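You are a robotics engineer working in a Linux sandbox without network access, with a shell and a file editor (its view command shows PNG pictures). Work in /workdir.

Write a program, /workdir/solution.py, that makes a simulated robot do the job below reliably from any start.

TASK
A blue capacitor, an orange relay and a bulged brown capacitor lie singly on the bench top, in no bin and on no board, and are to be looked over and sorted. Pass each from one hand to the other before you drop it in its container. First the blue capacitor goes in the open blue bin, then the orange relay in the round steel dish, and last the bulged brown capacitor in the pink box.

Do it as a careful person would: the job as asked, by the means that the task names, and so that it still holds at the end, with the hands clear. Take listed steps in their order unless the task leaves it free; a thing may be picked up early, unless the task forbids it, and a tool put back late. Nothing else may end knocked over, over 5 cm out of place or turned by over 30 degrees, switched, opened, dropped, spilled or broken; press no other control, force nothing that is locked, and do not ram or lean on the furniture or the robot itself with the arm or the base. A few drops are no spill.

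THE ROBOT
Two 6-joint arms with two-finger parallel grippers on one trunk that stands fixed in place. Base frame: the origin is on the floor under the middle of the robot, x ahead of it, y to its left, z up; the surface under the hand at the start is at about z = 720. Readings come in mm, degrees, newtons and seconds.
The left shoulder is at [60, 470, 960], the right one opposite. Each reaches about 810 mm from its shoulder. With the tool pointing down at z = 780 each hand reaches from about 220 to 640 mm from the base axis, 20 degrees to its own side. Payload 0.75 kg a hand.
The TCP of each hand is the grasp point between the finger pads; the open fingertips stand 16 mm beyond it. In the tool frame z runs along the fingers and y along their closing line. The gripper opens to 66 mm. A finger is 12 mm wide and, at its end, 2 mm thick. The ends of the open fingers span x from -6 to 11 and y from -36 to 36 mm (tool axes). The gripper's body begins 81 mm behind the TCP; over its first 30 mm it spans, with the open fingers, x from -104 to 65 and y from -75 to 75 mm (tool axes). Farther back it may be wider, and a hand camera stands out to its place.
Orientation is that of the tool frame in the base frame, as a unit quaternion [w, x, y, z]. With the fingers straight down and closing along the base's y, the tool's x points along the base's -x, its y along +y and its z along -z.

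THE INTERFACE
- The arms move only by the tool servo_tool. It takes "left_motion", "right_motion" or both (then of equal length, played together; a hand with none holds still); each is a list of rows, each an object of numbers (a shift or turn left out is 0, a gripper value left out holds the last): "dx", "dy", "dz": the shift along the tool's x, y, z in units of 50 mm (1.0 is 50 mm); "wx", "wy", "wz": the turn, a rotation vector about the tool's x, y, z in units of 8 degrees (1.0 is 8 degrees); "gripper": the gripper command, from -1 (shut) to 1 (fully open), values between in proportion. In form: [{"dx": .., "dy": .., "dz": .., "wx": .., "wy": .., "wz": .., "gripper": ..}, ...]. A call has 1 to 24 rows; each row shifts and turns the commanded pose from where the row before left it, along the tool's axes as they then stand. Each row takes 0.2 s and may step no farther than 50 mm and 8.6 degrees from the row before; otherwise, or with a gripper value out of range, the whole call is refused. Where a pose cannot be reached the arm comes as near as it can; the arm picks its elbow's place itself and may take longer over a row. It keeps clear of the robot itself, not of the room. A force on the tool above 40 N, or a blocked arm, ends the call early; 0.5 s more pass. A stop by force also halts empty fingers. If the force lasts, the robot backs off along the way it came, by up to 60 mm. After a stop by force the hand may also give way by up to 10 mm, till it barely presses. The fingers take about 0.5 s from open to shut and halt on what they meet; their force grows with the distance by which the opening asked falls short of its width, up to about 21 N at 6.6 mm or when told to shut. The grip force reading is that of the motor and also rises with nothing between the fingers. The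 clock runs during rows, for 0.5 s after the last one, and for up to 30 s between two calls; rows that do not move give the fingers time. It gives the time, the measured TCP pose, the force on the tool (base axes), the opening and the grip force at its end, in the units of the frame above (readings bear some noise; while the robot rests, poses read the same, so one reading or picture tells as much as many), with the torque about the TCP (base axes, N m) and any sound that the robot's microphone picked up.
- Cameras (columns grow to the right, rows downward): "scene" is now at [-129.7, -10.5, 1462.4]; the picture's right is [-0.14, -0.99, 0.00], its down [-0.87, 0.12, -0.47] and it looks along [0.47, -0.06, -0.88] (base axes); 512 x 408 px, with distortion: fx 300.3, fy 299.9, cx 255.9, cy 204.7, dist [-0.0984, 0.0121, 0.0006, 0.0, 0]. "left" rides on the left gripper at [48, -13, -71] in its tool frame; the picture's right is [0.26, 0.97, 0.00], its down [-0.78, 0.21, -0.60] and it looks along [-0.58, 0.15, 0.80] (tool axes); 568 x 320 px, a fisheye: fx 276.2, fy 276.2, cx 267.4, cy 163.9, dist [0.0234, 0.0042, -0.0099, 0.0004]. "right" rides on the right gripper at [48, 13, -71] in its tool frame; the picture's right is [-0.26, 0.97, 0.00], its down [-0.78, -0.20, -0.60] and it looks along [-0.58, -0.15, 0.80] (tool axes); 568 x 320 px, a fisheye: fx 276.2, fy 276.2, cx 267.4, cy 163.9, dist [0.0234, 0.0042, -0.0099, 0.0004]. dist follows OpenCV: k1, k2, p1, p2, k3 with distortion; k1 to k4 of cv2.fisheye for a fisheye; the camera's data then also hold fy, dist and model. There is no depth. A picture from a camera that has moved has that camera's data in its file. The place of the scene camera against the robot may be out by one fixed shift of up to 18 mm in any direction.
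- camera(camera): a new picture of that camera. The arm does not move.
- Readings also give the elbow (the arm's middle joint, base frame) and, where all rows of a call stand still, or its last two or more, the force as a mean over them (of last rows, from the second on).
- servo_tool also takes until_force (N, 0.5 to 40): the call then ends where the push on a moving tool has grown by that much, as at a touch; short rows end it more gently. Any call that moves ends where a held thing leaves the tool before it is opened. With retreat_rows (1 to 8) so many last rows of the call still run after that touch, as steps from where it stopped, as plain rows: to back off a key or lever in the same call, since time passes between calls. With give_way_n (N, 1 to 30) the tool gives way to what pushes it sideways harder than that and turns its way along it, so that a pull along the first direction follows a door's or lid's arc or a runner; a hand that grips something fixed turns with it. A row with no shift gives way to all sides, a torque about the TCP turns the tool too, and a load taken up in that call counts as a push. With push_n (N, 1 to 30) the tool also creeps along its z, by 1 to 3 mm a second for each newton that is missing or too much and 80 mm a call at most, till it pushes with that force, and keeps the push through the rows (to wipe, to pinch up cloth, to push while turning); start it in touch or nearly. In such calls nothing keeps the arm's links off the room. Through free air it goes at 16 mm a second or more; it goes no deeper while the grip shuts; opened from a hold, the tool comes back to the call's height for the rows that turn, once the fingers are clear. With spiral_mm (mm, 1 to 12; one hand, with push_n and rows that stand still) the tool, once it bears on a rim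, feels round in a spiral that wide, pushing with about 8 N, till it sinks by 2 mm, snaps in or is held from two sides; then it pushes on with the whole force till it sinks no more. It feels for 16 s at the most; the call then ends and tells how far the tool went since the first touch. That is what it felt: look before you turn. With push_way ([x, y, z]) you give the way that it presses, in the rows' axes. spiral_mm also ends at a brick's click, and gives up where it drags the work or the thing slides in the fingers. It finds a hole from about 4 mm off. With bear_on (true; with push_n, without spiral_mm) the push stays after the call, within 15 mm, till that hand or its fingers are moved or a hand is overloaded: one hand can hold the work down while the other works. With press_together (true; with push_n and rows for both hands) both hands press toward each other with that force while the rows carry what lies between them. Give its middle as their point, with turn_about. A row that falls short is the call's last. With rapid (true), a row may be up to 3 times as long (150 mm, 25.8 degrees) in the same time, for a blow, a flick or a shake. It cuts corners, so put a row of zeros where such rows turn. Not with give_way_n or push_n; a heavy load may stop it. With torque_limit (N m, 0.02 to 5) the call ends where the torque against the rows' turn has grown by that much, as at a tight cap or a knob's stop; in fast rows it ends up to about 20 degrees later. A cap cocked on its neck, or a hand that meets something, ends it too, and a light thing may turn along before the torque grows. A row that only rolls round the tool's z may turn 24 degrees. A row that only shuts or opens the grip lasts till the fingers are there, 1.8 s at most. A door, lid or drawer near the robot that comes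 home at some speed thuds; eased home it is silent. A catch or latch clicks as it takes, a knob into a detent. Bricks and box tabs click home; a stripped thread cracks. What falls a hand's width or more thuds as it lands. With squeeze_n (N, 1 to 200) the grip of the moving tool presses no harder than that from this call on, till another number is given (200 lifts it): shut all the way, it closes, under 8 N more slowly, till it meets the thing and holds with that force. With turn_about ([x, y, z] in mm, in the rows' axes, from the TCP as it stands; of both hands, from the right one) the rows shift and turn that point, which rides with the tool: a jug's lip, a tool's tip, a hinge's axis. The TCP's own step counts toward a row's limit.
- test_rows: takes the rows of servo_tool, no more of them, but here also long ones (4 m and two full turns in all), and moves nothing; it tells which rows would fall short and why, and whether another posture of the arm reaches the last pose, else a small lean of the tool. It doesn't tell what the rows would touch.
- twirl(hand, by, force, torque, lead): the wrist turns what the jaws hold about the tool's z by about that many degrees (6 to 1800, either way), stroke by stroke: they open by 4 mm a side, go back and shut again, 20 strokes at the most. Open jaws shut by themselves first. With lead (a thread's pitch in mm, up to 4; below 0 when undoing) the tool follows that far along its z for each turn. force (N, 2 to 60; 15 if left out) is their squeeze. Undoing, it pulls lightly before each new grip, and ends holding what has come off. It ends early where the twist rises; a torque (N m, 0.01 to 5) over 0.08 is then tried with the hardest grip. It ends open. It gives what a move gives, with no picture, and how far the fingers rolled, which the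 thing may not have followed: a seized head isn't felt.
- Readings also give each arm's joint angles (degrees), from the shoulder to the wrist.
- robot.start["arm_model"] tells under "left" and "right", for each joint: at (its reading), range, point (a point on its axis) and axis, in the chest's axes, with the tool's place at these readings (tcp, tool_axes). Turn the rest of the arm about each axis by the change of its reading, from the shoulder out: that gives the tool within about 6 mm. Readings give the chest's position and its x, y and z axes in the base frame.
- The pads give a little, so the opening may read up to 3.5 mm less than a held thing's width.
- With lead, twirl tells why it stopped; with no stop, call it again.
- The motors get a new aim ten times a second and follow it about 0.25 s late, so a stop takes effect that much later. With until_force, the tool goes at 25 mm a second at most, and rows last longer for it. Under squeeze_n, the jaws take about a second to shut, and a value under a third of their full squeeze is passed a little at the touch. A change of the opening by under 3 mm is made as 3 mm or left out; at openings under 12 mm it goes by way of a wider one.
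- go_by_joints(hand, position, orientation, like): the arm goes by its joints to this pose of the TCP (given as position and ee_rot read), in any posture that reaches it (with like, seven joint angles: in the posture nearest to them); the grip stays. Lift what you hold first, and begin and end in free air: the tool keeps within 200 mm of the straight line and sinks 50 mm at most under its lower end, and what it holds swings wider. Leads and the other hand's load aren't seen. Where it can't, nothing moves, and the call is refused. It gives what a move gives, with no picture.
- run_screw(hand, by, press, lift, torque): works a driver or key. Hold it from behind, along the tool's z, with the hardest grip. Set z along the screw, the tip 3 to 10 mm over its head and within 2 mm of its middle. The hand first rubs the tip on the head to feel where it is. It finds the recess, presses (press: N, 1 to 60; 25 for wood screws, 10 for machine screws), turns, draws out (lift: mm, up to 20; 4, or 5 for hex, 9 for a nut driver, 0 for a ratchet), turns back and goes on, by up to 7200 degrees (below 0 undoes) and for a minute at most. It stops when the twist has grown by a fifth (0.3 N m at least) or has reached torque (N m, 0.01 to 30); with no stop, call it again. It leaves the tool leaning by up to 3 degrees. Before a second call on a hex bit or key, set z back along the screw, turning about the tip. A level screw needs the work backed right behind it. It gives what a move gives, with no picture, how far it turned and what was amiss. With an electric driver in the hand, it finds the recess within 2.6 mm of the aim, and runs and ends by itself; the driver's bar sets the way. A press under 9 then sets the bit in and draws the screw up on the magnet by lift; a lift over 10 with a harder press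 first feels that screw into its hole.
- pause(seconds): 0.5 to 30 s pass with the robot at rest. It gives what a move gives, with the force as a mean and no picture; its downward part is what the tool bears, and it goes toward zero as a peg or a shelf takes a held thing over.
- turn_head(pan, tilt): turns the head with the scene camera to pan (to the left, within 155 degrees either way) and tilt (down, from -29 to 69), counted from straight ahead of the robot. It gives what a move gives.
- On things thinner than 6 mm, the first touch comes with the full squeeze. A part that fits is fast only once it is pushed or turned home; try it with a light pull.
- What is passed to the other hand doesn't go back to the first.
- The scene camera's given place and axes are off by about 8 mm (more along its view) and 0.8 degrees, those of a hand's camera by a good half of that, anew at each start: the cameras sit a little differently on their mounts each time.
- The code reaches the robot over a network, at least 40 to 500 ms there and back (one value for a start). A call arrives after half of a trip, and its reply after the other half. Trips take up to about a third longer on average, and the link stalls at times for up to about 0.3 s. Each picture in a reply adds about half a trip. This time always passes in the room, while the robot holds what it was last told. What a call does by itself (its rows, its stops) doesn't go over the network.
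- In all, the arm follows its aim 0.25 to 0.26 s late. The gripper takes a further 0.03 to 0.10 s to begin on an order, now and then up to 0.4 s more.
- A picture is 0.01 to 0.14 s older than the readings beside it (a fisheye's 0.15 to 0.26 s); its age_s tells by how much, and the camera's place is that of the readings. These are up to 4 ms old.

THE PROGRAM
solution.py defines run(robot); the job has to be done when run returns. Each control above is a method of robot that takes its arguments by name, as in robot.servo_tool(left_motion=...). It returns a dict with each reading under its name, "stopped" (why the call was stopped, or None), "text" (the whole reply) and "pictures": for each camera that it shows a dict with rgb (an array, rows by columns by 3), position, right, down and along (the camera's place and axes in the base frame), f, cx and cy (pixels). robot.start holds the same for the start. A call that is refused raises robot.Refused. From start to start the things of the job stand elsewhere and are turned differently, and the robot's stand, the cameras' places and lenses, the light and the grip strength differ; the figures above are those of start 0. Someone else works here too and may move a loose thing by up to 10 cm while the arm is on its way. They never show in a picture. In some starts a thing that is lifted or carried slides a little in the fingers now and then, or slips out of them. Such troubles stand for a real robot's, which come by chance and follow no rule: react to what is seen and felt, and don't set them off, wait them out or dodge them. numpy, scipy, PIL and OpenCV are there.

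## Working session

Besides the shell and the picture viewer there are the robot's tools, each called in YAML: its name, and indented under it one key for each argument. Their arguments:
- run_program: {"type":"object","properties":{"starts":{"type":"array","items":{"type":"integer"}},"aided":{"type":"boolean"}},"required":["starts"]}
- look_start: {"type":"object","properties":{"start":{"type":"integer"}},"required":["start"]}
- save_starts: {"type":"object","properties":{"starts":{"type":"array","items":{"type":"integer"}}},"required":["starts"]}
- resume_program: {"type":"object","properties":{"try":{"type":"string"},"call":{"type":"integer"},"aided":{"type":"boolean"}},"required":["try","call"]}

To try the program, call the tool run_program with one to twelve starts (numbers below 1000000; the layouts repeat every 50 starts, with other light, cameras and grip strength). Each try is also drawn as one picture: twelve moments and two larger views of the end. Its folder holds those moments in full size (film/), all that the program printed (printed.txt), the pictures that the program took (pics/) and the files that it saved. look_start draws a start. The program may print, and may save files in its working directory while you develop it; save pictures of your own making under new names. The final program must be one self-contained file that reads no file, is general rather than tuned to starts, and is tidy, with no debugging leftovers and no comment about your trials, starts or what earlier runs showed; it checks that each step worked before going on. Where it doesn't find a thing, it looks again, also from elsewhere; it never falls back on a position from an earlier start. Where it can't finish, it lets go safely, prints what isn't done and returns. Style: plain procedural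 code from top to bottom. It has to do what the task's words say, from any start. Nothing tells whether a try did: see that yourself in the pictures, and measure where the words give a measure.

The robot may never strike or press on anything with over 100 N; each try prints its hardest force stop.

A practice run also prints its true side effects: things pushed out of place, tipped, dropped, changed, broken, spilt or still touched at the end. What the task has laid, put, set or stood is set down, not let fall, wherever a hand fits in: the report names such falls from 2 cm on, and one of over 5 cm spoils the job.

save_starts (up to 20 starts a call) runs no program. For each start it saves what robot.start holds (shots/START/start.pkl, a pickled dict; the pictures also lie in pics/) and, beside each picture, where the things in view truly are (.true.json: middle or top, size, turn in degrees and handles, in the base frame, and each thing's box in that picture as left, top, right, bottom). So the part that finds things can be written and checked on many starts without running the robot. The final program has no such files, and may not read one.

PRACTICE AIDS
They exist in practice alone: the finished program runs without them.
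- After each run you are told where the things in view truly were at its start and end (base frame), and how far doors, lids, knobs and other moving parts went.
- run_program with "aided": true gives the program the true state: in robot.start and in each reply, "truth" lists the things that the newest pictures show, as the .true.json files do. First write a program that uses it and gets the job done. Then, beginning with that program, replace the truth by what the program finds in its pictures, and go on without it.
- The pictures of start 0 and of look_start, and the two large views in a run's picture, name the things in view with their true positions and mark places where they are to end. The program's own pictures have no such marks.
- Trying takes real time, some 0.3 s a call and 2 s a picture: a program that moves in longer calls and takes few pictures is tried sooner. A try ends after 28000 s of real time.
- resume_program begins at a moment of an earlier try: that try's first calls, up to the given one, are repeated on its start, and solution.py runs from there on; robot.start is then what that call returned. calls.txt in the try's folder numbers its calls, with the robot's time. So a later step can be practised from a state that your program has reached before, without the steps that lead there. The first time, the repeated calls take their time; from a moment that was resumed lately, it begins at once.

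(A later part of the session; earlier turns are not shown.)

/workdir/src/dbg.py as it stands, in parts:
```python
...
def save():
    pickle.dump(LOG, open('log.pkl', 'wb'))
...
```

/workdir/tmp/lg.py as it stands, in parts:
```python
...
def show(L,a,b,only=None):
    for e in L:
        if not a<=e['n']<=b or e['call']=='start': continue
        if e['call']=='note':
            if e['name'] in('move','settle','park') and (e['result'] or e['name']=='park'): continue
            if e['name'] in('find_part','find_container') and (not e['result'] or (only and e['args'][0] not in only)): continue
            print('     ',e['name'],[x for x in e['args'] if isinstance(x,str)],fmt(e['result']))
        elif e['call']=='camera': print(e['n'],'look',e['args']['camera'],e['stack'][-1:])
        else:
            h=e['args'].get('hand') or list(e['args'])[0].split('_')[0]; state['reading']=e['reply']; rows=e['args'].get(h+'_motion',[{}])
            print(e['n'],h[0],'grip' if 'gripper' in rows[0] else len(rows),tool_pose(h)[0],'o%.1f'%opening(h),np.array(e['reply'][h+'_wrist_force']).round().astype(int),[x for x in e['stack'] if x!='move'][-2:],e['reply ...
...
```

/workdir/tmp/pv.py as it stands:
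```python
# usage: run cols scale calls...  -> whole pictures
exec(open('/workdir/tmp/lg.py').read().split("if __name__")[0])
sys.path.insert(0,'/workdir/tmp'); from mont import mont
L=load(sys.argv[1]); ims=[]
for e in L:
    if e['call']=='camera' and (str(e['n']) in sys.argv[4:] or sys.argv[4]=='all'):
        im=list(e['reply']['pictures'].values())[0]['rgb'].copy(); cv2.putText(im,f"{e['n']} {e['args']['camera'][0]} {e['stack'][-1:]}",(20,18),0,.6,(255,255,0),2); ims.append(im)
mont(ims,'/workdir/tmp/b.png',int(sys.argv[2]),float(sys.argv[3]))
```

run_program:
  starts: [11,12,14,15,16,17,18,19]

```text
start 11: the program ran to its end; ended at 252 s after 177 calls; force stops 0; side effects: none; picture: runs/017_start11/film.png
truly, at the start (base frame, mm): blue capacitor middle [276.0, -60.0, 729.0], turned -90.0 degrees; blue parts bin middle [322.0, 250.0, 745.0], turned 162.0 degrees; orange relay middle [320.0, -6.0, 727.0], turned -60.0 degrees; steel dish middle [421.0, 45.0, 745.0], turned 177.0 degrees; bulged brown capacitor middle [256.0, 50.0, 729.0], turned -90.0 degrees; pink antistatic box middle [387.0, -166.0, 745.0], turned -35.0 degrees; flux remover spray button middle [620.0, 135.0, 862.0], slid to -0.0 (shut 0.0, open 3.0); parts scale tare button middle [504.0, 235.0, 739.0], slid to -0.0 (shut 0.0, open 2.0); sponge middle [530.0, -210.0, 736.0]; board brush middle [510.0, 130.0, 736.0], turned 0.0 degrees; parts scale middle [590.0, 290.0, 729.0], turned -90.0 degrees; flux remover can middle [620.0, 135.0, 785.0], turned -90.0 degrees; job card middle [540.0, -30.0, 720.0], turned -93.0 degrees; green start button middle [647.0, 440.0, 752.0], slid to -0.0 (shut 0.0, open 3.0); blue ink pad middle [640.0, -85.0, 726.0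], turned -90.0 degrees; label printer switch middle [700.0, 63.0, 789.0], turned to 0.0 degrees (shut 0.0, open 60.0)
truly, at the end (base frame, mm): blue capacitor middle [320.0, 249.0, 733.0], turned 136.0 degrees; blue parts bin middle [322.0, 250.0, 745.0], turned 162.0 degrees; orange relay middle [415.0, 47.0, 731.0], turned 128.0 degrees; steel dish middle [416.0, 46.0, 745.0], turned 177.0 degrees; bulged brown capacitor middle [394.0, -165.0, 733.0], turned 45.0 degrees; pink antistatic box middle [387.0, -166.0, 745.0], turned -35.0 degrees; blue wiping cloth middle [432.0, -592.0, 801.0], its own corners [[310.0, -466.0, 801.0], [305.0, -705.0, 802.0], [547.0, -712.0, 801.0], [551.0, -473.0, 801.0]], 100% lying open; sponge middle [530.0, -210.0, 736.0]; parts scale middle [590.0, 290.0, 729.0], turned -90.0 degrees; top cabinet drawer middle [424.0, -590.0, 670.0], slid to 0.0 (shut 0.0, open 420.0); board brush middle [510.0, 130.0, 736.0], turned 0.0 degrees; red control board middle [525.0, 610.0, 727.0], turned -90.0 degrees; flux remover spray button middle [620.0, 135.0, 862.0], slid to -0.0 (shut 0.0, open 3.0); red bottle cap middle [720.0, -420.0, 943.0], turned -90.0 degrees; flux remover can middle [620.0, 135.0, 785.0], turned -90.0 degrees; cleaner bottle middle [720.0, -420.0, 874.0], turned -90.0 degrees
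truly, parts that move: flux remover spray button slides from 0 (shut) to 3 (open) mm: -0 at the start, -0 to -0 on the way, -0 at the end; parts scale tare button slides from 0 (shut) to 2 (open) mm: -0 at the start, -0 to -0 on the way, -0 at the end; green start button slides from 0 (shut) to 3 (open) mm: -0 at the start, -0 to -0 on the way, -0 at the end; label printer switch turns from 0 (shut) to 60 (open) degrees: 0 at the start, 0 to 0 on the way, 0 at the end; top cabinet drawer slides from 0 (shut) to 420 (open) mm: 0 at the start, 0 to 0 on the way, 0 at the end; print button slides from 0 (shut) to 3 (open) mm: -0 at the start, -0 to -0 on the way, -0 at the end
The blue capacitor is in the blue bin.
The orange relay is in the steel dish.
The brown capacitor is in the pink box.
calls 177 t 251.7

start 12: the program ran to its end; ended at 297 s after 184 calls; force stops 0; side effects: none; picture: runs/017_start12/film.png
truly, at the start (base frame, mm): blue capacitor middle [276.0, -110.0, 729.0], turned -90.0 degrees; blue parts bin middle [309.0, 227.0, 745.0], turned 84.0 degrees; orange relay middle [320.0, -56.0, 727.0], turned -60.0 degrees; steel dish middle [414.0, -74.0, 745.0], turned 51.0 degrees; bulged brown capacitor middle [256.0, 0.0, 729.0], turned -90.0 degrees; pink antistatic box middle [323.0, -251.0, 745.0], turned 19.0 degrees; sponge middle [530.0, -260.0, 736.0]; parts scale tare button middle [504.0, 185.0, 739.0], slid to -0.0 (shut 0.0, open 2.0); flux remover spray button middle [620.0, 85.0, 862.0], slid to -0.0 (shut 0.0, open 3.0); board brush middle [510.0, 80.0, 736.0], turned 0.0 degrees; job card middle [540.0, -80.0, 720.0], turned -93.0 degrees; flux remover can middle [620.0, 85.0, 785.0], turned -90.0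 degrees; blue ink pad middle [640.0, -135.0, 726.0], turned -90.0 degrees; parts scale middle [590.0, 240.0, 729.0], turned -90.0 degrees; tub lid middle [700.0, -260.0, 776.0], turned -90.0 degrees; parts tub middle [700.0, -260.0, 749.0], turned -90.0 degrees
truly, at the end (base frame, mm): blue capacitor middle [302.0, 214.0, 733.0], turned -56.0 degrees; blue parts bin middle [309.0, 227.0, 745.0], turned 84.0 degrees; orange relay middle [417.0, -74.0, 731.0], turned -43.0 degrees; steel dish middle [416.0, -75.0, 745.0], turned 50.0 degrees; bulged brown capacitor middle [328.0, -256.0, 733.0], turned 38.0 degrees; pink antistatic box middle [323.0, -251.0, 745.0], turned 19.0 degrees; sponge middle [530.0, -260.0, 736.0]; blue wiping cloth middle [432.0, -642.0, 801.0], its own corners [[309.0, -516.0, 801.0], [305.0, -755.0, 802.0], [546.0, -762.0, 801.0], [551.0, -523.0, 801.0]], 100% lying open; parts scale tare button middle [504.0, 185.0, 739.0], slid to -0.0 (shut 0.0, open 2.0); blue capacitor middle [537.0, 535.0, 742.0], turned -90.0 degrees; red control board middle [525.0, 560.0, 727.0], turned -90.0 degrees; parts scale middle [590.0, 240.0, 729.0], turned -90.0 degrees; top cabinet drawer middle [424.0, -640.0, 670.0], slid to 0.0 (shut 0.0, open 420.0); board brush middle [510.0, 80.0, 736.0], turned 0.0 degrees; red bottle cap middle [720.0, -470.0, 943.0], turned -90.0 degrees; flux remover spray button middle [620.0, 85.0, 862.0], slid to -0.0 (shut 0.0, open 3.0)
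truly, parts that move: parts scale tare button slides from 0 (shut) to 2 (open) mm: -0 at the start, -0 to -0 on the way, -0 at the end; flux remover spray button slides from 0 (shut) to 3 (open) mm: -0 at the start, -0 to -0 on the way, -0 at the end; green start button slides from 0 (shut) to 3 (open) mm: -0 at the start, -0 to -0 on the way, -0 at the end; top cabinet drawer slides from 0 (shut) to 420 (open) mm: 0 at the start, 0 to 0 on the way, 0 at the end; board tester switch turns from 0 (shut) to 60 (open) degrees: 0 at the start, 0 to 0 on the way, 0 at the end; label printer switch turns from 0 (shut) to 60 (open) degrees: 0 at the start, 0 to 0 on the way, 0 at the end; print button slides from 0 (shut) to 3 (open) mm: -0 at the start, -0 to -0 on the way, -0 at the end
F descend ['right', 'blue c'] ['pick'] 20
F descend ['right', 'blue c'] ['pick'] 31
F descend ['right', 'blue c'] ['pick'] 41
F descend ['right', 'blue c'] ['pick'] 52
F pick ['right', 'blue c'] ['sort_part'] 54
The blue capacitor is in the blue bin.
The orange relay is in the steel dish.
The brown capacitor is in the pink box.
calls 184 t 296.8

start 14: the program ran to its end; ended at 201 s after 140 calls; force stops 0; side effects: none; picture: runs/017_start14/film.png
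truly, at the start (base frame, mm): blue capacitor middle [326.0, -110.0, 729.0], turned -90.0 degrees; blue parts bin middle [379.0, 224.0, 745.0], turned -82.0 degrees; orange relay middle [370.0, -56.0, 727.0], turned -60.0 degrees; steel dish middle [489.0, -29.0, 745.0], turned 95.0 degrees; bulged brown capacitor middle [306.0, 0.0, 729.0], turned -90.0 degrees; pink antistatic box middle [417.0, -239.0, 745.0], turned 131.0 degrees; board brush middle [560.0, 80.0, 736.0], turned 0.0 degrees; parts scale tare button middle [554.0, 185.0, 739.0], slid to -0.0 (shut 0.0, open 2.0); flux remover spray button middle [670.0, 85.0, 862.0], slid to -0.0 (shut 0.0, open 3.0); flux remover can middle [670.0, 85.0, 785.0], turned -90.0 degrees; job card middle [590.0, -80.0, 720.0], turned -93.0 degrees; parts scale middle [640.0, 240.0, 729.0], turned -90.0 degrees
truly, at the end (base frame, mm): blue capacitor middle [379.0, 219.0, 733.0], turned 141.0 degrees; blue parts bin middle [379.0, 224.0, 745.0], turned -82.0 degrees; orange relay middle [484.0, -30.0, 731.0], turned -40.0 degrees; steel dish middle [484.0, -31.0, 745.0], turned 93.0 degrees; bulged brown capacitor middle [418.0, -242.0, 733.0], turned 32.0 degrees; pink antistatic box middle [417.0, -239.0, 745.0], turned 131.0 degrees; blue wiping cloth middle [482.0, -642.0, 801.0], its own corners [[359.0, -516.0, 801.0], [355.0, -755.0, 802.0], [596.0, -762.0, 801.0], [601.0, -523.0, 801.0]], 100% lying open; sponge middle [580.0, -260.0, 736.0]; red control board middle [575.0, 560.0, 727.0], turned -90.0 degrees; parts scale middle [640.0, 240.0, 729.0], turned -90.0 degrees; top cabinet drawer middle [474.0, -640.0, 670.0], slid to 0.0 (shut 0.0, open 420.0); board brush middle [560.0, 80.0, 736.0],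 turned 0.0 degrees
truly, parts that move: parts scale tare button slides from 0 (shut) to 2 (open) mm: -0 at the start, -0 to -0 on the way, -0 at the end; flux remover spray button slides from 0 (shut) to 3 (open) mm: -0 at the start, -0 to -0 on the way, -0 at the end; green start button slides from 0 (shut) to 3 (open) mm: -0 at the start, -0 to -0 on the way, -0 at the end; top cabinet drawer slides from 0 (shut) to 420 (open) mm: 0 at the start, 0 to 0 on the way, 0 at the end; print button slides from 0 (shut) to 3 (open) mm: -0 at the start, -0 to -0 on the way, -0 at the end; label printer switch turns from 0 (shut) to 60 (open) degrees: 0 at the start, 0 to 0 on the way, 0 at the end
The blue capacitor is in the blue bin.
The orange relay is in the steel dish.
The brown capacitor is in the pink box.
calls 140 t 200.6

start 15: the program ran to its end; ended at 544 s after 359 calls; force stops 0; side effects: none; picture: runs/017_start15/film.png
truly, at the start (base frame, mm): blue capacitor middle [276.0, -110.0, 729.0], turned -90.0 degrees; blue parts bin middle [310.0, 218.0, 745.0], turned -116.0 degrees; orange relay middle [320.0, -56.0, 727.0], turned -60.0 degrees; steel dish middle [426.0, -5.0, 745.0], turned 91.0 degrees; bulged brown capacitor middle [256.0, 0.0, 729.0], turned -90.0 degrees; pink antistatic box middle [372.0, -190.0, 745.0], turned 108.0 degrees; job card middle [540.0, -80.0, 720.0], turned -93.0 degrees; sponge middle [530.0, -260.0, 736.0]; board brush middle [510.0, 80.0, 736.0], turned 0.0 degrees; flux remover spray button middle [620.0, 85.0, 862.0], slid to -0.0 (shut 0.0, open 3.0); blue ink pad middle [640.0, -135.0, 726.0], turned -90.0 degrees; flux remover can middle [620.0, 85.0, 785.0], turned -90.0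 degrees; print button middle [700.0, -43.0, 784.0], slid to -0.0 (shut 0.0, open 3.0); tub lid middle [700.0, -260.0, 776.0], turned -90.0 degrees; parts scale tare button middle [504.0, 185.0, 739.0], slid to -0.0 (shut 0.0, open 2.0); label printer switch middle [700.0, 13.0, 789.0], turned to 0.0 degrees (shut 0.0, open 60.0)
truly, at the end (base frame, mm): blue capacitor middle [276.0, -110.0, 729.0], turned -90.0 degrees; blue parts bin middle [310.0, 218.0, 745.0], turned -116.0 degrees; orange relay middle [320.0, -56.0, 727.0], turned -60.0 degrees; steel dish middle [426.0, -5.0, 745.0], turned 91.0 degrees; bulged brown capacitor middle [256.0, 0.0, 729.0], turned -90.0 degrees; pink antistatic box middle [372.0, -190.0, 745.0], turned 108.0 degrees; sponge middle [530.0, -260.0, 736.0]; blue wiping cloth middle [432.0, -642.0, 801.0], its own corners [[309.0, -516.0, 801.0], [305.0, -755.0, 802.0], [546.0, -762.0, 801.0], [551.0, -523.0, 801.0]], 100% lying open; parts scale tare button middle [504.0, 185.0, 739.0], slid to -0.0 (shut 0.0, open 2.0); blue capacitor middle [537.0, 535.0, 742.0], turned -90.0 degrees; red control board middle [525.0, 560.0, 727.0], turned -90.0 degrees; parts scale middle [590.0, 240.0, 729.0], turned -90.0 degrees; green start button middle [647.0, 390.0, 752.0], slid to -0.0 (shut 0.0, open 3.0); top cabinet drawer middle [424.0, -640.0, 670.0], slid to 0.0 (shut 0.0, open 420.0); board brush middle [510.0, 80.0, 736.0], turned 0.0 degrees; red bottle cap middle [720.0, -470.0, 943.0], turned -90.0 degrees
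truly, parts that move: flux remover spray button slides from 0 (shut) to 3 (open) mm: -0 at the start, -0 to -0 on the way, -0 at the end; print button slides from 0 (shut) to 3 (open) mm: -0 at the start, -0 to -0 on the way, -0 at the end; parts scale tare button slides from 0 (shut) to 2 (open) mm: -0 at the start, -0 to -0 on the way, -0 at the end; label printer switch turns from 0 (shut) to 60 (open) degrees: 0 at the start, 0 to 0 on the way, 0 at the end; green start button slides from 0 (shut) to 3 (open) mm: -0 at the start, -0 to -0 on the way, -0 at the end; top cabinet drawer slides from 0 (shut) to 420 (open) mm: 0 at the start, 0 to 0 on the way, 0 at the end; board tester switch turns from 0 (shut) to 60 (open) degrees: 0 at the start, 0 to 0 on the way, 0 at the end
F descend ['right', 'blue c'] ['pick'] 22
F descend ['right', 'blue c'] ['pick'] 31
F descend ['right', 'blue c'] ['pick'] 40
F descend ['right', 'blue c'] ['pick'] 49
F pick ['right', 'blue c'] ['sort_part'] 51
F descend ['right', 'blue c'] ['pick'] 61
F descend ['right', 'blue c'] ['pick'] 70
F descend ['right', 'blue c'] ['pick'] 79
Not done: the blue capacitor is not known to be in the blue bin.
Not done: the orange relay is not known to be in the steel dish.
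Not done: the brown capacitor is not known to be in the pink box.
calls 359 t 544.2

start 16: the program ran to its end; ended at 232 s after 160 calls; force stops 0; side effects: none; picture: runs/017_start16/film.png
truly, at the start (base frame, mm): blue capacitor middle [326.0, -110.0, 729.0], turned -90.0 degrees; blue parts bin middle [381.0, 166.0, 745.0], turned -78.0 degrees; orange relay middle [370.0, -56.0, 727.0], turned -60.0 degrees; steel dish middle [485.0, -73.0, 745.0], turned 25.0 degrees; bulged brown capacitor middle [306.0, 0.0, 729.0], turned -90.0 degrees; pink antistatic box middle [367.0, -261.0, 745.0], turned 132.0 degrees; parts scale tare button middle [554.0, 185.0, 739.0], slid to -0.0 (shut 0.0, open 2.0); flux remover spray button middle [670.0, 85.0, 862.0], slid to -0.0 (shut 0.0, open 3.0); board brush middle [560.0, 80.0, 736.0], turned 0.0 degrees; flux remover can middle [670.0, 85.0, 785.0], turned -90.0 degrees; sponge middle [580.0, -260.0, 736.0]
truly, at the end (base frame, mm): blue capacitor middle [344.0, 202.0, 733.0], turned 134.0 degrees; blue parts bin middle [381.0, 166.0, 745.0], turned -78.0 degrees; orange relay middle [605.0, 198.0, 745.0], turned 151.0 degrees; steel dish middle [485.0, -73.0, 745.0], turned 25.0 degrees; bulged brown capacitor middle [340.0, -285.0, 733.0], turned -146.0 degrees; pink antistatic box middle [367.0, -261.0, 745.0], turned 132.0 degrees; blue wiping cloth middle [482.0, -642.0, 801.0], its own corners [[359.0, -516.0, 801.0], [355.0, -755.0, 802.0], [596.0, -762.0, 801.0], [601.0, -523.0, 801.0]], 100% lying open; sponge middle [580.0, -260.0, 736.0]; parts scale tare button middle [553.0, 186.0, 739.0], slid to -0.0 (shut 0.0, open 2.0); red control board middle [575.0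, 560.0, 727.0], turned -90.0 degrees; parts scale middle [639.0, 240.0, 729.0], turned -90.0 degrees; top cabinet drawer middle [474.0, -640.0, 670.0], slid to 0.0 (shut 0.0, open 420.0); board brush middle [560.0, 80.0, 736.0], turned 0.0 degrees
truly, parts that move: parts scale tare button slides from 0 (shut) to 2 (open) mm: -0 at the start, -0 to -0 on the way, -0 at the end; flux remover spray button slides from 0 (shut) to 3 (open) mm: -0 at the start, -0 to -0 on the way, -0 at the end; green start button slides from 0 (shut) to 3 (open) mm: -0 at the start, -0 to -0 on the way, -0 at the end; top cabinet drawer slides from 0 (shut) to 420 (open) mm: 0 at the start, 0 to 0 on the way, 0 at the end; print button slides from 0 (shut) to 3 (open) mm: -0 at the start, -0 to -0 on the way, -0 at the end; label printer switch turns from 0 (shut) to 60 (open) degrees: 0 at the start, 0 to 0 on the way, 0 at the end; label printer lid turns from 0 (shut) to 100 (open) degrees: -0 at the start, -0 to -0 on the way, -0 at the end; board tester lid turns from 0 (shut) to 100 (open) degrees: -0 at the start, -0 to -0 on the way, -0 at the end
The blue capacitor is in the blue bin.
The orange relay is in the steel dish.
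The brown capacitor is in the pink box.
calls 160 t 232.1

start 17: the program ran to its end; ended at 693 s after 532 calls; force stops 0; side effects: none; picture: runs/017_start17/film.png
truly, at the start (base frame, mm): blue capacitor middle [326.0, -160.0, 729.0], turned -90.0 degrees; blue parts bin middle [311.0, 143.0, 745.0], turned 90.0 degrees; orange relay middle [370.0, -106.0, 727.0], turned -60.0 degrees; steel dish middle [462.0, -138.0, 745.0], turned 73.0 degrees; bulged brown capacitor middle [306.0, -50.0, 729.0], turned -90.0 degrees; pink antistatic box middle [329.0, -332.0, 745.0], turned -102.0 degrees; sponge middle [580.0, -310.0, 736.0]; blue wiping cloth middle [482.0, -692.0, 801.0], its own corners [[360.0, -566.0, 801.0], [355.0, -805.0, 802.0], [597.0, -812.0, 801.0], [601.0, -573.0, 801.0]], 100% lying open; red bottle cap middle [770.0, -520.0, 943.0], turned -90.0 degrees; cleaner bottle middle [770.0, -520.0, 874.0], turned -90.0 degrees; tub lid middle [750.0, -310.0, 776.0], turned -90.0 degrees; job card middle [590.0, -130.0, 720.0], turned -93.0 degrees; parts tub middle [750.0, -310.0, 749.0], turned -90.0 degrees; board brush middle [560.0, 30.0, 736.0], turned 0.0 degrees; flux remover spray button middle [670.0, 35.0, 862.0], slid to -0.0 (shut 0.0, open 3.0); blue ink pad middle [690.0, -185.0, 726.0], turned -90.0 degrees
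truly, at the end (base frame, mm): blue capacitor middle [303.0, 145.0, 733.0], turned 126.0 degrees; blue parts bin middle [311.0, 143.0, 745.0], turned 90.0 degrees; orange relay middle [458.0, -140.0, 731.0], turned -38.0 degrees; steel dish middle [462.0, -138.0, 745.0], turned 73.0 degrees; bulged brown capacitor middle [312.0, -343.0, 733.0], turned -158.0 degrees; pink antistatic box middle [329.0, -332.0, 745.0], turned -102.0 degrees; sponge middle [580.0, -310.0, 736.0]; blue capacitor middle [587.0, 485.0, 742.0], turned -90.0 degrees; red control board middle [575.0, 510.0, 727.0], turned -90.0 degrees; blue wiping cloth middle [482.0, -692.0, 801.0], its own corners [[360.0, -566.0, 801.0], [355.0, -805.0, 802.0], [597.0, -812.0, 801.0], [601.0, -573.0, 801.0]], 100% lying open; job card middle [590.0, -130.0, 720.0], turned -93.0 degrees; parts scale middle [640.0, 190.0, 729.0], turned -90.0 degrees
truly, parts that move: flux remover spray button slides from 0 (shut) to 3 (open) mm: -0 at the start, -0 to -0 on the way, -0 at the end; parts scale tare button slides from 0 (shut) to 2 (open) mm: -0 at the start, -0 to -0 on the way, -0 at the end; green start button slides from 0 (shut) to 3 (open) mm: -0 at the start, -0 to -0 on the way, -0 at the end; print button slides from 0 (shut) to 3 (open) mm: -0 at the start, -0 to -0 on the way, -0 at the end; label printer switch turns from 0 (shut) to 60 (open) degrees: 0 at the start, 0 to 0 on the way, 0 at the end; top cabinet drawer slides from 0 (shut) to 420 (open) mm: 0 at the start, 0 to 0 on the way, 0 at the end
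The blue capacitor is in the blue bin.
The orange relay is in the steel dish.
F descend ['left', 'brown '] ['pick'] 109
F descend ['left', 'brown '] ['pick'] 121
F descend ['left', 'brown '] ['pick'] 130
F descend ['left', 'brown '] ['pick'] 142
F pick ['left', 'brown '] ['sort_part'] 144
F descend ['left', 'brown '] ['pick'] 162
F descend ['left', 'brown '] ['pick'] 179
F descend ['left', 'brown '] ['pick'] 196
The brown capacitor is in the pink box.
calls 532 t 692.8

start 18: the program ran to its end; ended at 202 s after 145 calls; force stops 1, the hardest at 48 N; side effects: none; picture: runs/017_start18/film.png
truly, at the start (base frame, mm): blue capacitor middle [326.0, -60.0, 729.0], turned -90.0 degrees; blue parts bin middle [348.0, 213.0, 745.0], turned 62.0 degrees; orange relay middle [370.0, -6.0, 727.0], turned -60.0 degrees; steel dish middle [479.0, -6.0, 745.0], turned 179.0 degrees; bulged brown capacitor middle [306.0, 50.0, 729.0], turned -90.0 degrees; pink antistatic box middle [328.0, -195.0, 745.0], turned 84.0 degrees; board brush middle [560.0, 130.0, 736.0], turned 0.0 degrees; parts scale tare button middle [554.0, 235.0, 739.0], slid to -0.0 (shut 0.0, open 2.0); flux remover spray button middle [670.0, 135.0, 862.0], slid to -0.0 (shut 0.0, open 3.0); flux remover can middle [670.0, 135.0, 785.0], turned -90.0 degrees; job card middle [590.0, -30.0, 720.0], turned -93.0 degrees
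truly, at the end (base frame, mm): blue capacitor middle [339.0, 218.0, 733.0], turned 138.0 degrees; blue parts bin middle [348.0, 213.0, 745.0], turned 62.0 degrees; orange relay middle [479.0, -2.0, 731.0], turned 135.0 degrees; steel dish middle [472.0, 0.0, 745.0], turned 180.0 degrees; bulged brown capacitor middle [330.0, -197.0, 733.0], turned 43.0 degrees; pink antistatic box middle [328.0, -195.0, 745.0], turned 84.0 degrees; blue wiping cloth middle [482.0, -592.0, 801.0], its own corners [[360.0, -466.0, 801.0], [355.0, -705.0, 802.0], [597.0, -712.0, 801.0], [601.0, -473.0, 801.0]], 100% lying open; sponge middle [580.0, -210.0, 736.0]; top cabinet drawer middle [474.0, -590.0, 670.0], slid to 0.0 (shut 0.0, open 420.0); parts scale middle [640.0, 290.0, 729.0], turned -90.0 degrees; board brush middle [560.0, 130.0, 736.0], turned 0.0 degrees; red control board middle [575.0, 610.0, 727.0], turned -90.0 degrees; flux remover spray button middle [670.0, 135.0, 862.0], slid to -0.0 (shut 0.0, open 3.0)
truly, parts that move: parts scale tare button slides from 0 (shut) to 2 (open) mm: -0 at the start, -0 to -0 on the way, -0 at the end; flux remover spray button slides from 0 (shut) to 3 (open) mm: -0 at the start, -0 to -0 on the way, -0 at the end; top cabinet drawer slides from 0 (shut) to 420 (open) mm: 0 at the start, 0 to 0 on the way, 0 at the end; label printer switch turns from 0 (shut) to 60 (open) degrees: 0 at the start, 0 to 0 on the way, 0 at the end; print button slides from 0 (shut) to 3 (open) mm: -0 at the start, -0 to -0 on the way, -0 at the end; green start button slides from 0 (shut) to 3 (open) mm: -0 at the start, -0 to -0 on the way, -0 at the end
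The blue capacitor is in the blue bin.
The orange relay is in the steel dish.
STOP 113 ['sort_part', 'pick'] (left hand): the force on the tool passed its
The brown capacitor is in the pink box.
calls 145 t 202.0

start 19: the program ran to its end; ended at 204 s after 144 calls; force stops 0; side effects: none; picture: runs/017_start19/film.png
truly, at the start (base frame, mm): blue capacitor middle [276.0, -160.0, 729.0], turned -90.0 degrees; blue parts bin middle [323.0, 118.0, 745.0], turned -29.0 degrees; orange relay middle [320.0, -106.0, 727.0], turned -60.0 degrees; steel dish middle [402.0, -128.0, 745.0], turned -97.0 degrees; bulged brown capacitor middle [256.0, -50.0, 729.0], turned -90.0 degrees; pink antistatic box middle [319.0, -279.0, 745.0], turned 85.0 degrees; flux remover spray button middle [620.0, 35.0, 862.0], slid to -0.0 (shut 0.0, open 3.0); board brush middle [510.0, 30.0, 736.0], turned 0.0 degrees; parts scale tare button middle [504.0, 135.0, 739.0], slid to -0.0 (shut 0.0, open 2.0); flux remover can middle [620.0, 35.0, 785.0], turned -90.0 degrees; sponge middle [530.0, -310.0, 736.0]; job card middle [540.0, -130.0, 720.0], turned -93.0 degrees; parts scale middle [590.0, 190.0, 729.0], turned -90.0 degrees; red bottle cap middle [720.0, -520.0, 943.0], turned -90.0 degrees; label printer switch middle [700.0, -37.0, 789.0], turned to 0.0 degrees (shut 0.0, open 60.0); tub lid middle [700.0, -310.0, 776.0], turned -90.0 degrees
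truly, at the end (base frame, mm): blue capacitor middle [389.0, 80.0, 733.0], turned 130.0 degrees; blue parts bin middle [326.0, 117.0, 745.0], turned -29.0 degrees; orange relay middle [408.0, -126.0, 731.0], turned -47.0 degrees; steel dish middle [404.0, -129.0, 745.0], turned -97.0 degrees; bulged brown capacitor middle [305.0, -294.0, 733.0], turned -138.0 degrees; pink antistatic box middle [319.0, -279.0, 745.0], turned 85.0 degrees; sponge middle [530.0, -310.0, 736.0]; blue capacitor middle [537.0, 485.0, 742.0], turned -90.0 degrees; red control board middle [525.0, 510.0, 727.0], turned -90.0 degrees; parts scale tare button middle [504.0, 135.0, 739.0], slid to -0.0 (shut 0.0, open 2.0); blue wiping cloth middle [432.0, -692.0, 801.0], its own corners [[310.0, -566.0, 801.0], [305.0, -805.0, 802.0], [547.0, -812.0, 801.0], [551.0, -573.0, 801.0]], 100% lying open; green start button middle [647.0, 340.0, 752.0], slid to -0.0 (shut 0.0, open 3.0); parts scale middle [590.0, 190.0, 729.0], turned -90.0 degrees; job card middle [540.0, -130.0, 720.0], turned -93.0 degrees; board tester switch middle [647.0, 490.0, 757.0], turned to 0.0 degrees (shut 0.0, open 60.0); blue capacitor middle [537.0, 665.0, 742.0], turned -90.0 degrees
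truly, parts that move: flux remover spray button slides from 0 (shut) to 3 (open) mm: -0 at the start, -0 to -0 on the way, -0 at the end; parts scale tare button slides from 0 (shut) to 2 (open) mm: -0 at the start, -0 to -0 on the way, -0 at the end; label printer switch turns from 0 (shut) to 60 (open) degrees: 0 at the start, 0 to 0 on the way, 0 at the end; green start button slides from 0 (shut) to 3 (open) mm: -0 at the start, -0 to -0 on the way, -0 at the end; board tester switch turns from 0 (shut) to 60 (open) degrees: 0 at the start, 0 to 0 on the way, 0 at the end; print button slides from 0 (shut) to 3 (open) mm: -0 at the start, -0 to -0 on the way, -0 at the end
The blue capacitor is in the blue bin.
The orange relay is in the steel dish.
The brown capacitor is in the pink box.
calls 144 t 203.8
```

```bash
cd /workdir; python tmp/lg.py 17.15 14 23 "blue capacitor" | cut -c1-130; python tmp/lg.py 17.12 16 21 "blue capacitor" | cut -c1-130;  python tmp/lg.py 17.17 104 110 "brown capacitor" | cut -c1-130; python tmp/lg.py 17.16 0 125 "steel dish" | grep -B1 "steel dish" | grep -v "^--" | cut -c1-100 | paste - - | sed 's/  */ /g; s/find_container//'
```

```text
14 look right []
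      choose_grasp ['right', 'blue capacitor'] y-1 t0 w18+18 room15
15 r 6 [ 254.  -111.9  825.1] o66.0 [2 1 6] ['pick', 'hover'] 
16 r 2 [ 253.2 -110.6  797.7] o66.0 [2 1 5] ['pick', 'hover'] 
17 look right ['hover']
      find_part ['blue capacitor'] [ 272.6 -112.1  729. ] y-3 [28 18 18] s0.70 m0.5 L0.32
      choose_grasp ['right', 'blue capacitor'] y-3 t0 w18+18 room10
      hover ['right', 'blue capacitor'] y-3 t0 w18+18 room10
18 r grip [ 252.9 -110.5  796.2] o36.0 [3 3 5] ['sort_part', 'pick'] 
19 r 3 [ 262.4 -109.9  773.7] o36.0 [-1  2  5] ['descend', 'settle'] 
20 look right ['descend']
      find_part ['blue capacitor'] [ 273.  -111.6  729. ] y-4 [28 18 18] s0.80 m1.2 L0.33
21 r 4 [ 270.3 -110.2  743.5] o36.0 [-6 -9  7] ['descend', 'settle'] 
22 look right ['descend']
      descend ['right', 'blue capacitor'] False
23 r 6 [ 271.6 -111.2  824.4] o36.0 [ 0  1 -8] ['sort_part', 'pick'] 
16 r 2 [265.1 -97.  799.1] o66.1 [3 3 5] ['pick', 'hover'] 
17 look right ['hover']
      find_part ['blue capacitor'] [274.3 -98.7 729. ] y2 [28 18 18] s0.69 m0.3 L0.31
      choose_grasp ['right', 'blue capacitor'] y2 t0 w18+18 room19
      hover ['right', 'blue capacitor'] y2 t0 w18+18 room19
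18 r grip [264.2 -97.5 798.1] o36.1 [1 3 5] ['sort_part', 'pick'] 
19 r 3 [ 263.9 -100.3  773.3] o36.1 [1 4 6] ['descend', 'settle'] 
20 look right ['descend']
      descend ['right', 'blue capacitor'] False
21 r 5 [265.5 -99.5 823.8] o36.1 [-1 -1 -9] ['sort_part', 'pick'] 
104 look left ['hover']
      find_part ['brown capacitor'] [296.  -53.3 729. ] y174 [28 18 18] s0.62 m1.3 L0.31
      choose_grasp ['left', 'brown capacitor'] y354 t0 w18+18 room37
      hover ['left', 'brown capacitor'] y354 t0 w18+18 room37
105 l grip [282.7 -53.3 803.7] o35.6 [-10  24   1] ['sort_part', 'pick'] 
106 l 4 [284.4 -52.9 772.5] o35.6 [-12  24   3] ['descend', 'settle'] 
107 look left ['descend']
      find_part ['brown capacitor'] [297.9 -51.8 729. ] y175 [28 18 18] s0.52 m1.1 L0.30
108 l 4 [295.2 -52.7 742. ] o35.6 [-12  24   4] ['descend', 'settle'] 
109 look left ['descend']
      find_part ['brown capacitor'] [309.2 -50.1 717.2] y0 [28 18 18] s0.66 m0.6 L0.31
      descend ['left', 'brown capacitor'] False
110 l 7 [293.9 -50.2 820.8] o35.6 [-2  5 -8] ['sort_part', 'pick'] 
6 look left []	  ['steel dish'] [594. 198.] y0 0.38/0.49
92 look left ['search']	  ['steel dish'] [604. 196.] y0 0.40/0.56
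 search ['steel dish'] True	106 look left ['search']
  ['steel dish'] [602. 198.] y0 0.40/0.55	 search ['steel dish'] True
 release ['left', 'orange relay'] True	 put_in ['left', 'orange relay', 'steel dish'] True
 search ['orange relay'] True	 sort_part ['orange relay', 'steel dish'] True
```

```bash
cd /workdir; cat tmp/cv.py | head -20; python tmp/pv.py 17.16 2 0.8 6 8 12 14 92 106; cp tmp/b.png tmp/d.png;  python tmp/cv.py 17.15 bl 17 20 22 31 | cut -c1-150; cp tmp/a.png tmp/a1.png; python tmp/cv.py 17.12 bl 17 20 31 41| cut -c1-150; cp tmp/a.png tmp/a2.png; python tmp/cv.py 17.17 br 104 107 109 121 | cut -c1-150; cp tmp/a.png tmp/a3.png; python - <<'EOF'
from PIL import Image; import numpy as np
ims=[np.array(Image.open(f'/workdir/tmp/a{i}.png')) for i in (1,2,3)]; print([i.shape for i in ims]); Image.fromarray(np.vstack(ims)).save('/workdir/tmp/a.png')
EOF
```

```text
# usage: run name calls...  -> crops with refit
exec(open('/workdir/tmp/lg.py').read().split("if __name__")[0])
L=load(sys.argv[1]); name=[n for n in PARTS if n.startswith(sys.argv[2])][0]; ims=[]
for e in L:
    if e['call']=='camera' and str(e['n']) in sys.argv[3:]:
        v=view_of(e); k=find_part(v,name); P=(k or state['parts'].get(name) or dict(place=MIDDLE))['place']; print(e['n'],fmt(k))
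        ims.append(crop(v,name,P,k,R=32,S=250,txt=str(e['n'])))
sheet(ims,'/workdir/tmp/a.png',3)
17 [ 272.6 -112.1  729. ] y-3 [28 18 18] s0.70 m0.5 L0.32
20 [ 273.  -111.6  729. ] y-4 [28 18 18] s0.80 m1.2 L0.33
22 None
31 None
17 [274.3 -98.7 729. ] y2 [28 18 18] s0.69 m0.3 L0.31
20 None
31 None
41 None
104 [296.  -53.3 729. ] y174 [28 18 18] s0.62 m1.3 L0.31
107 [297.9 -51.8 729. ] y175 [28 18 18] s0.52 m1.1 L0.30
109 [309.2 -50.1 717.2] y0 [28 18 18] s0.66 m0.6 L0.31
121 [306.  -50.  720.3] y-0 [28 18 18] s0.63 m0.6 L0.30
[(500, 1500, 3), (500, 1500, 3), (500, 1500, 3)]
```

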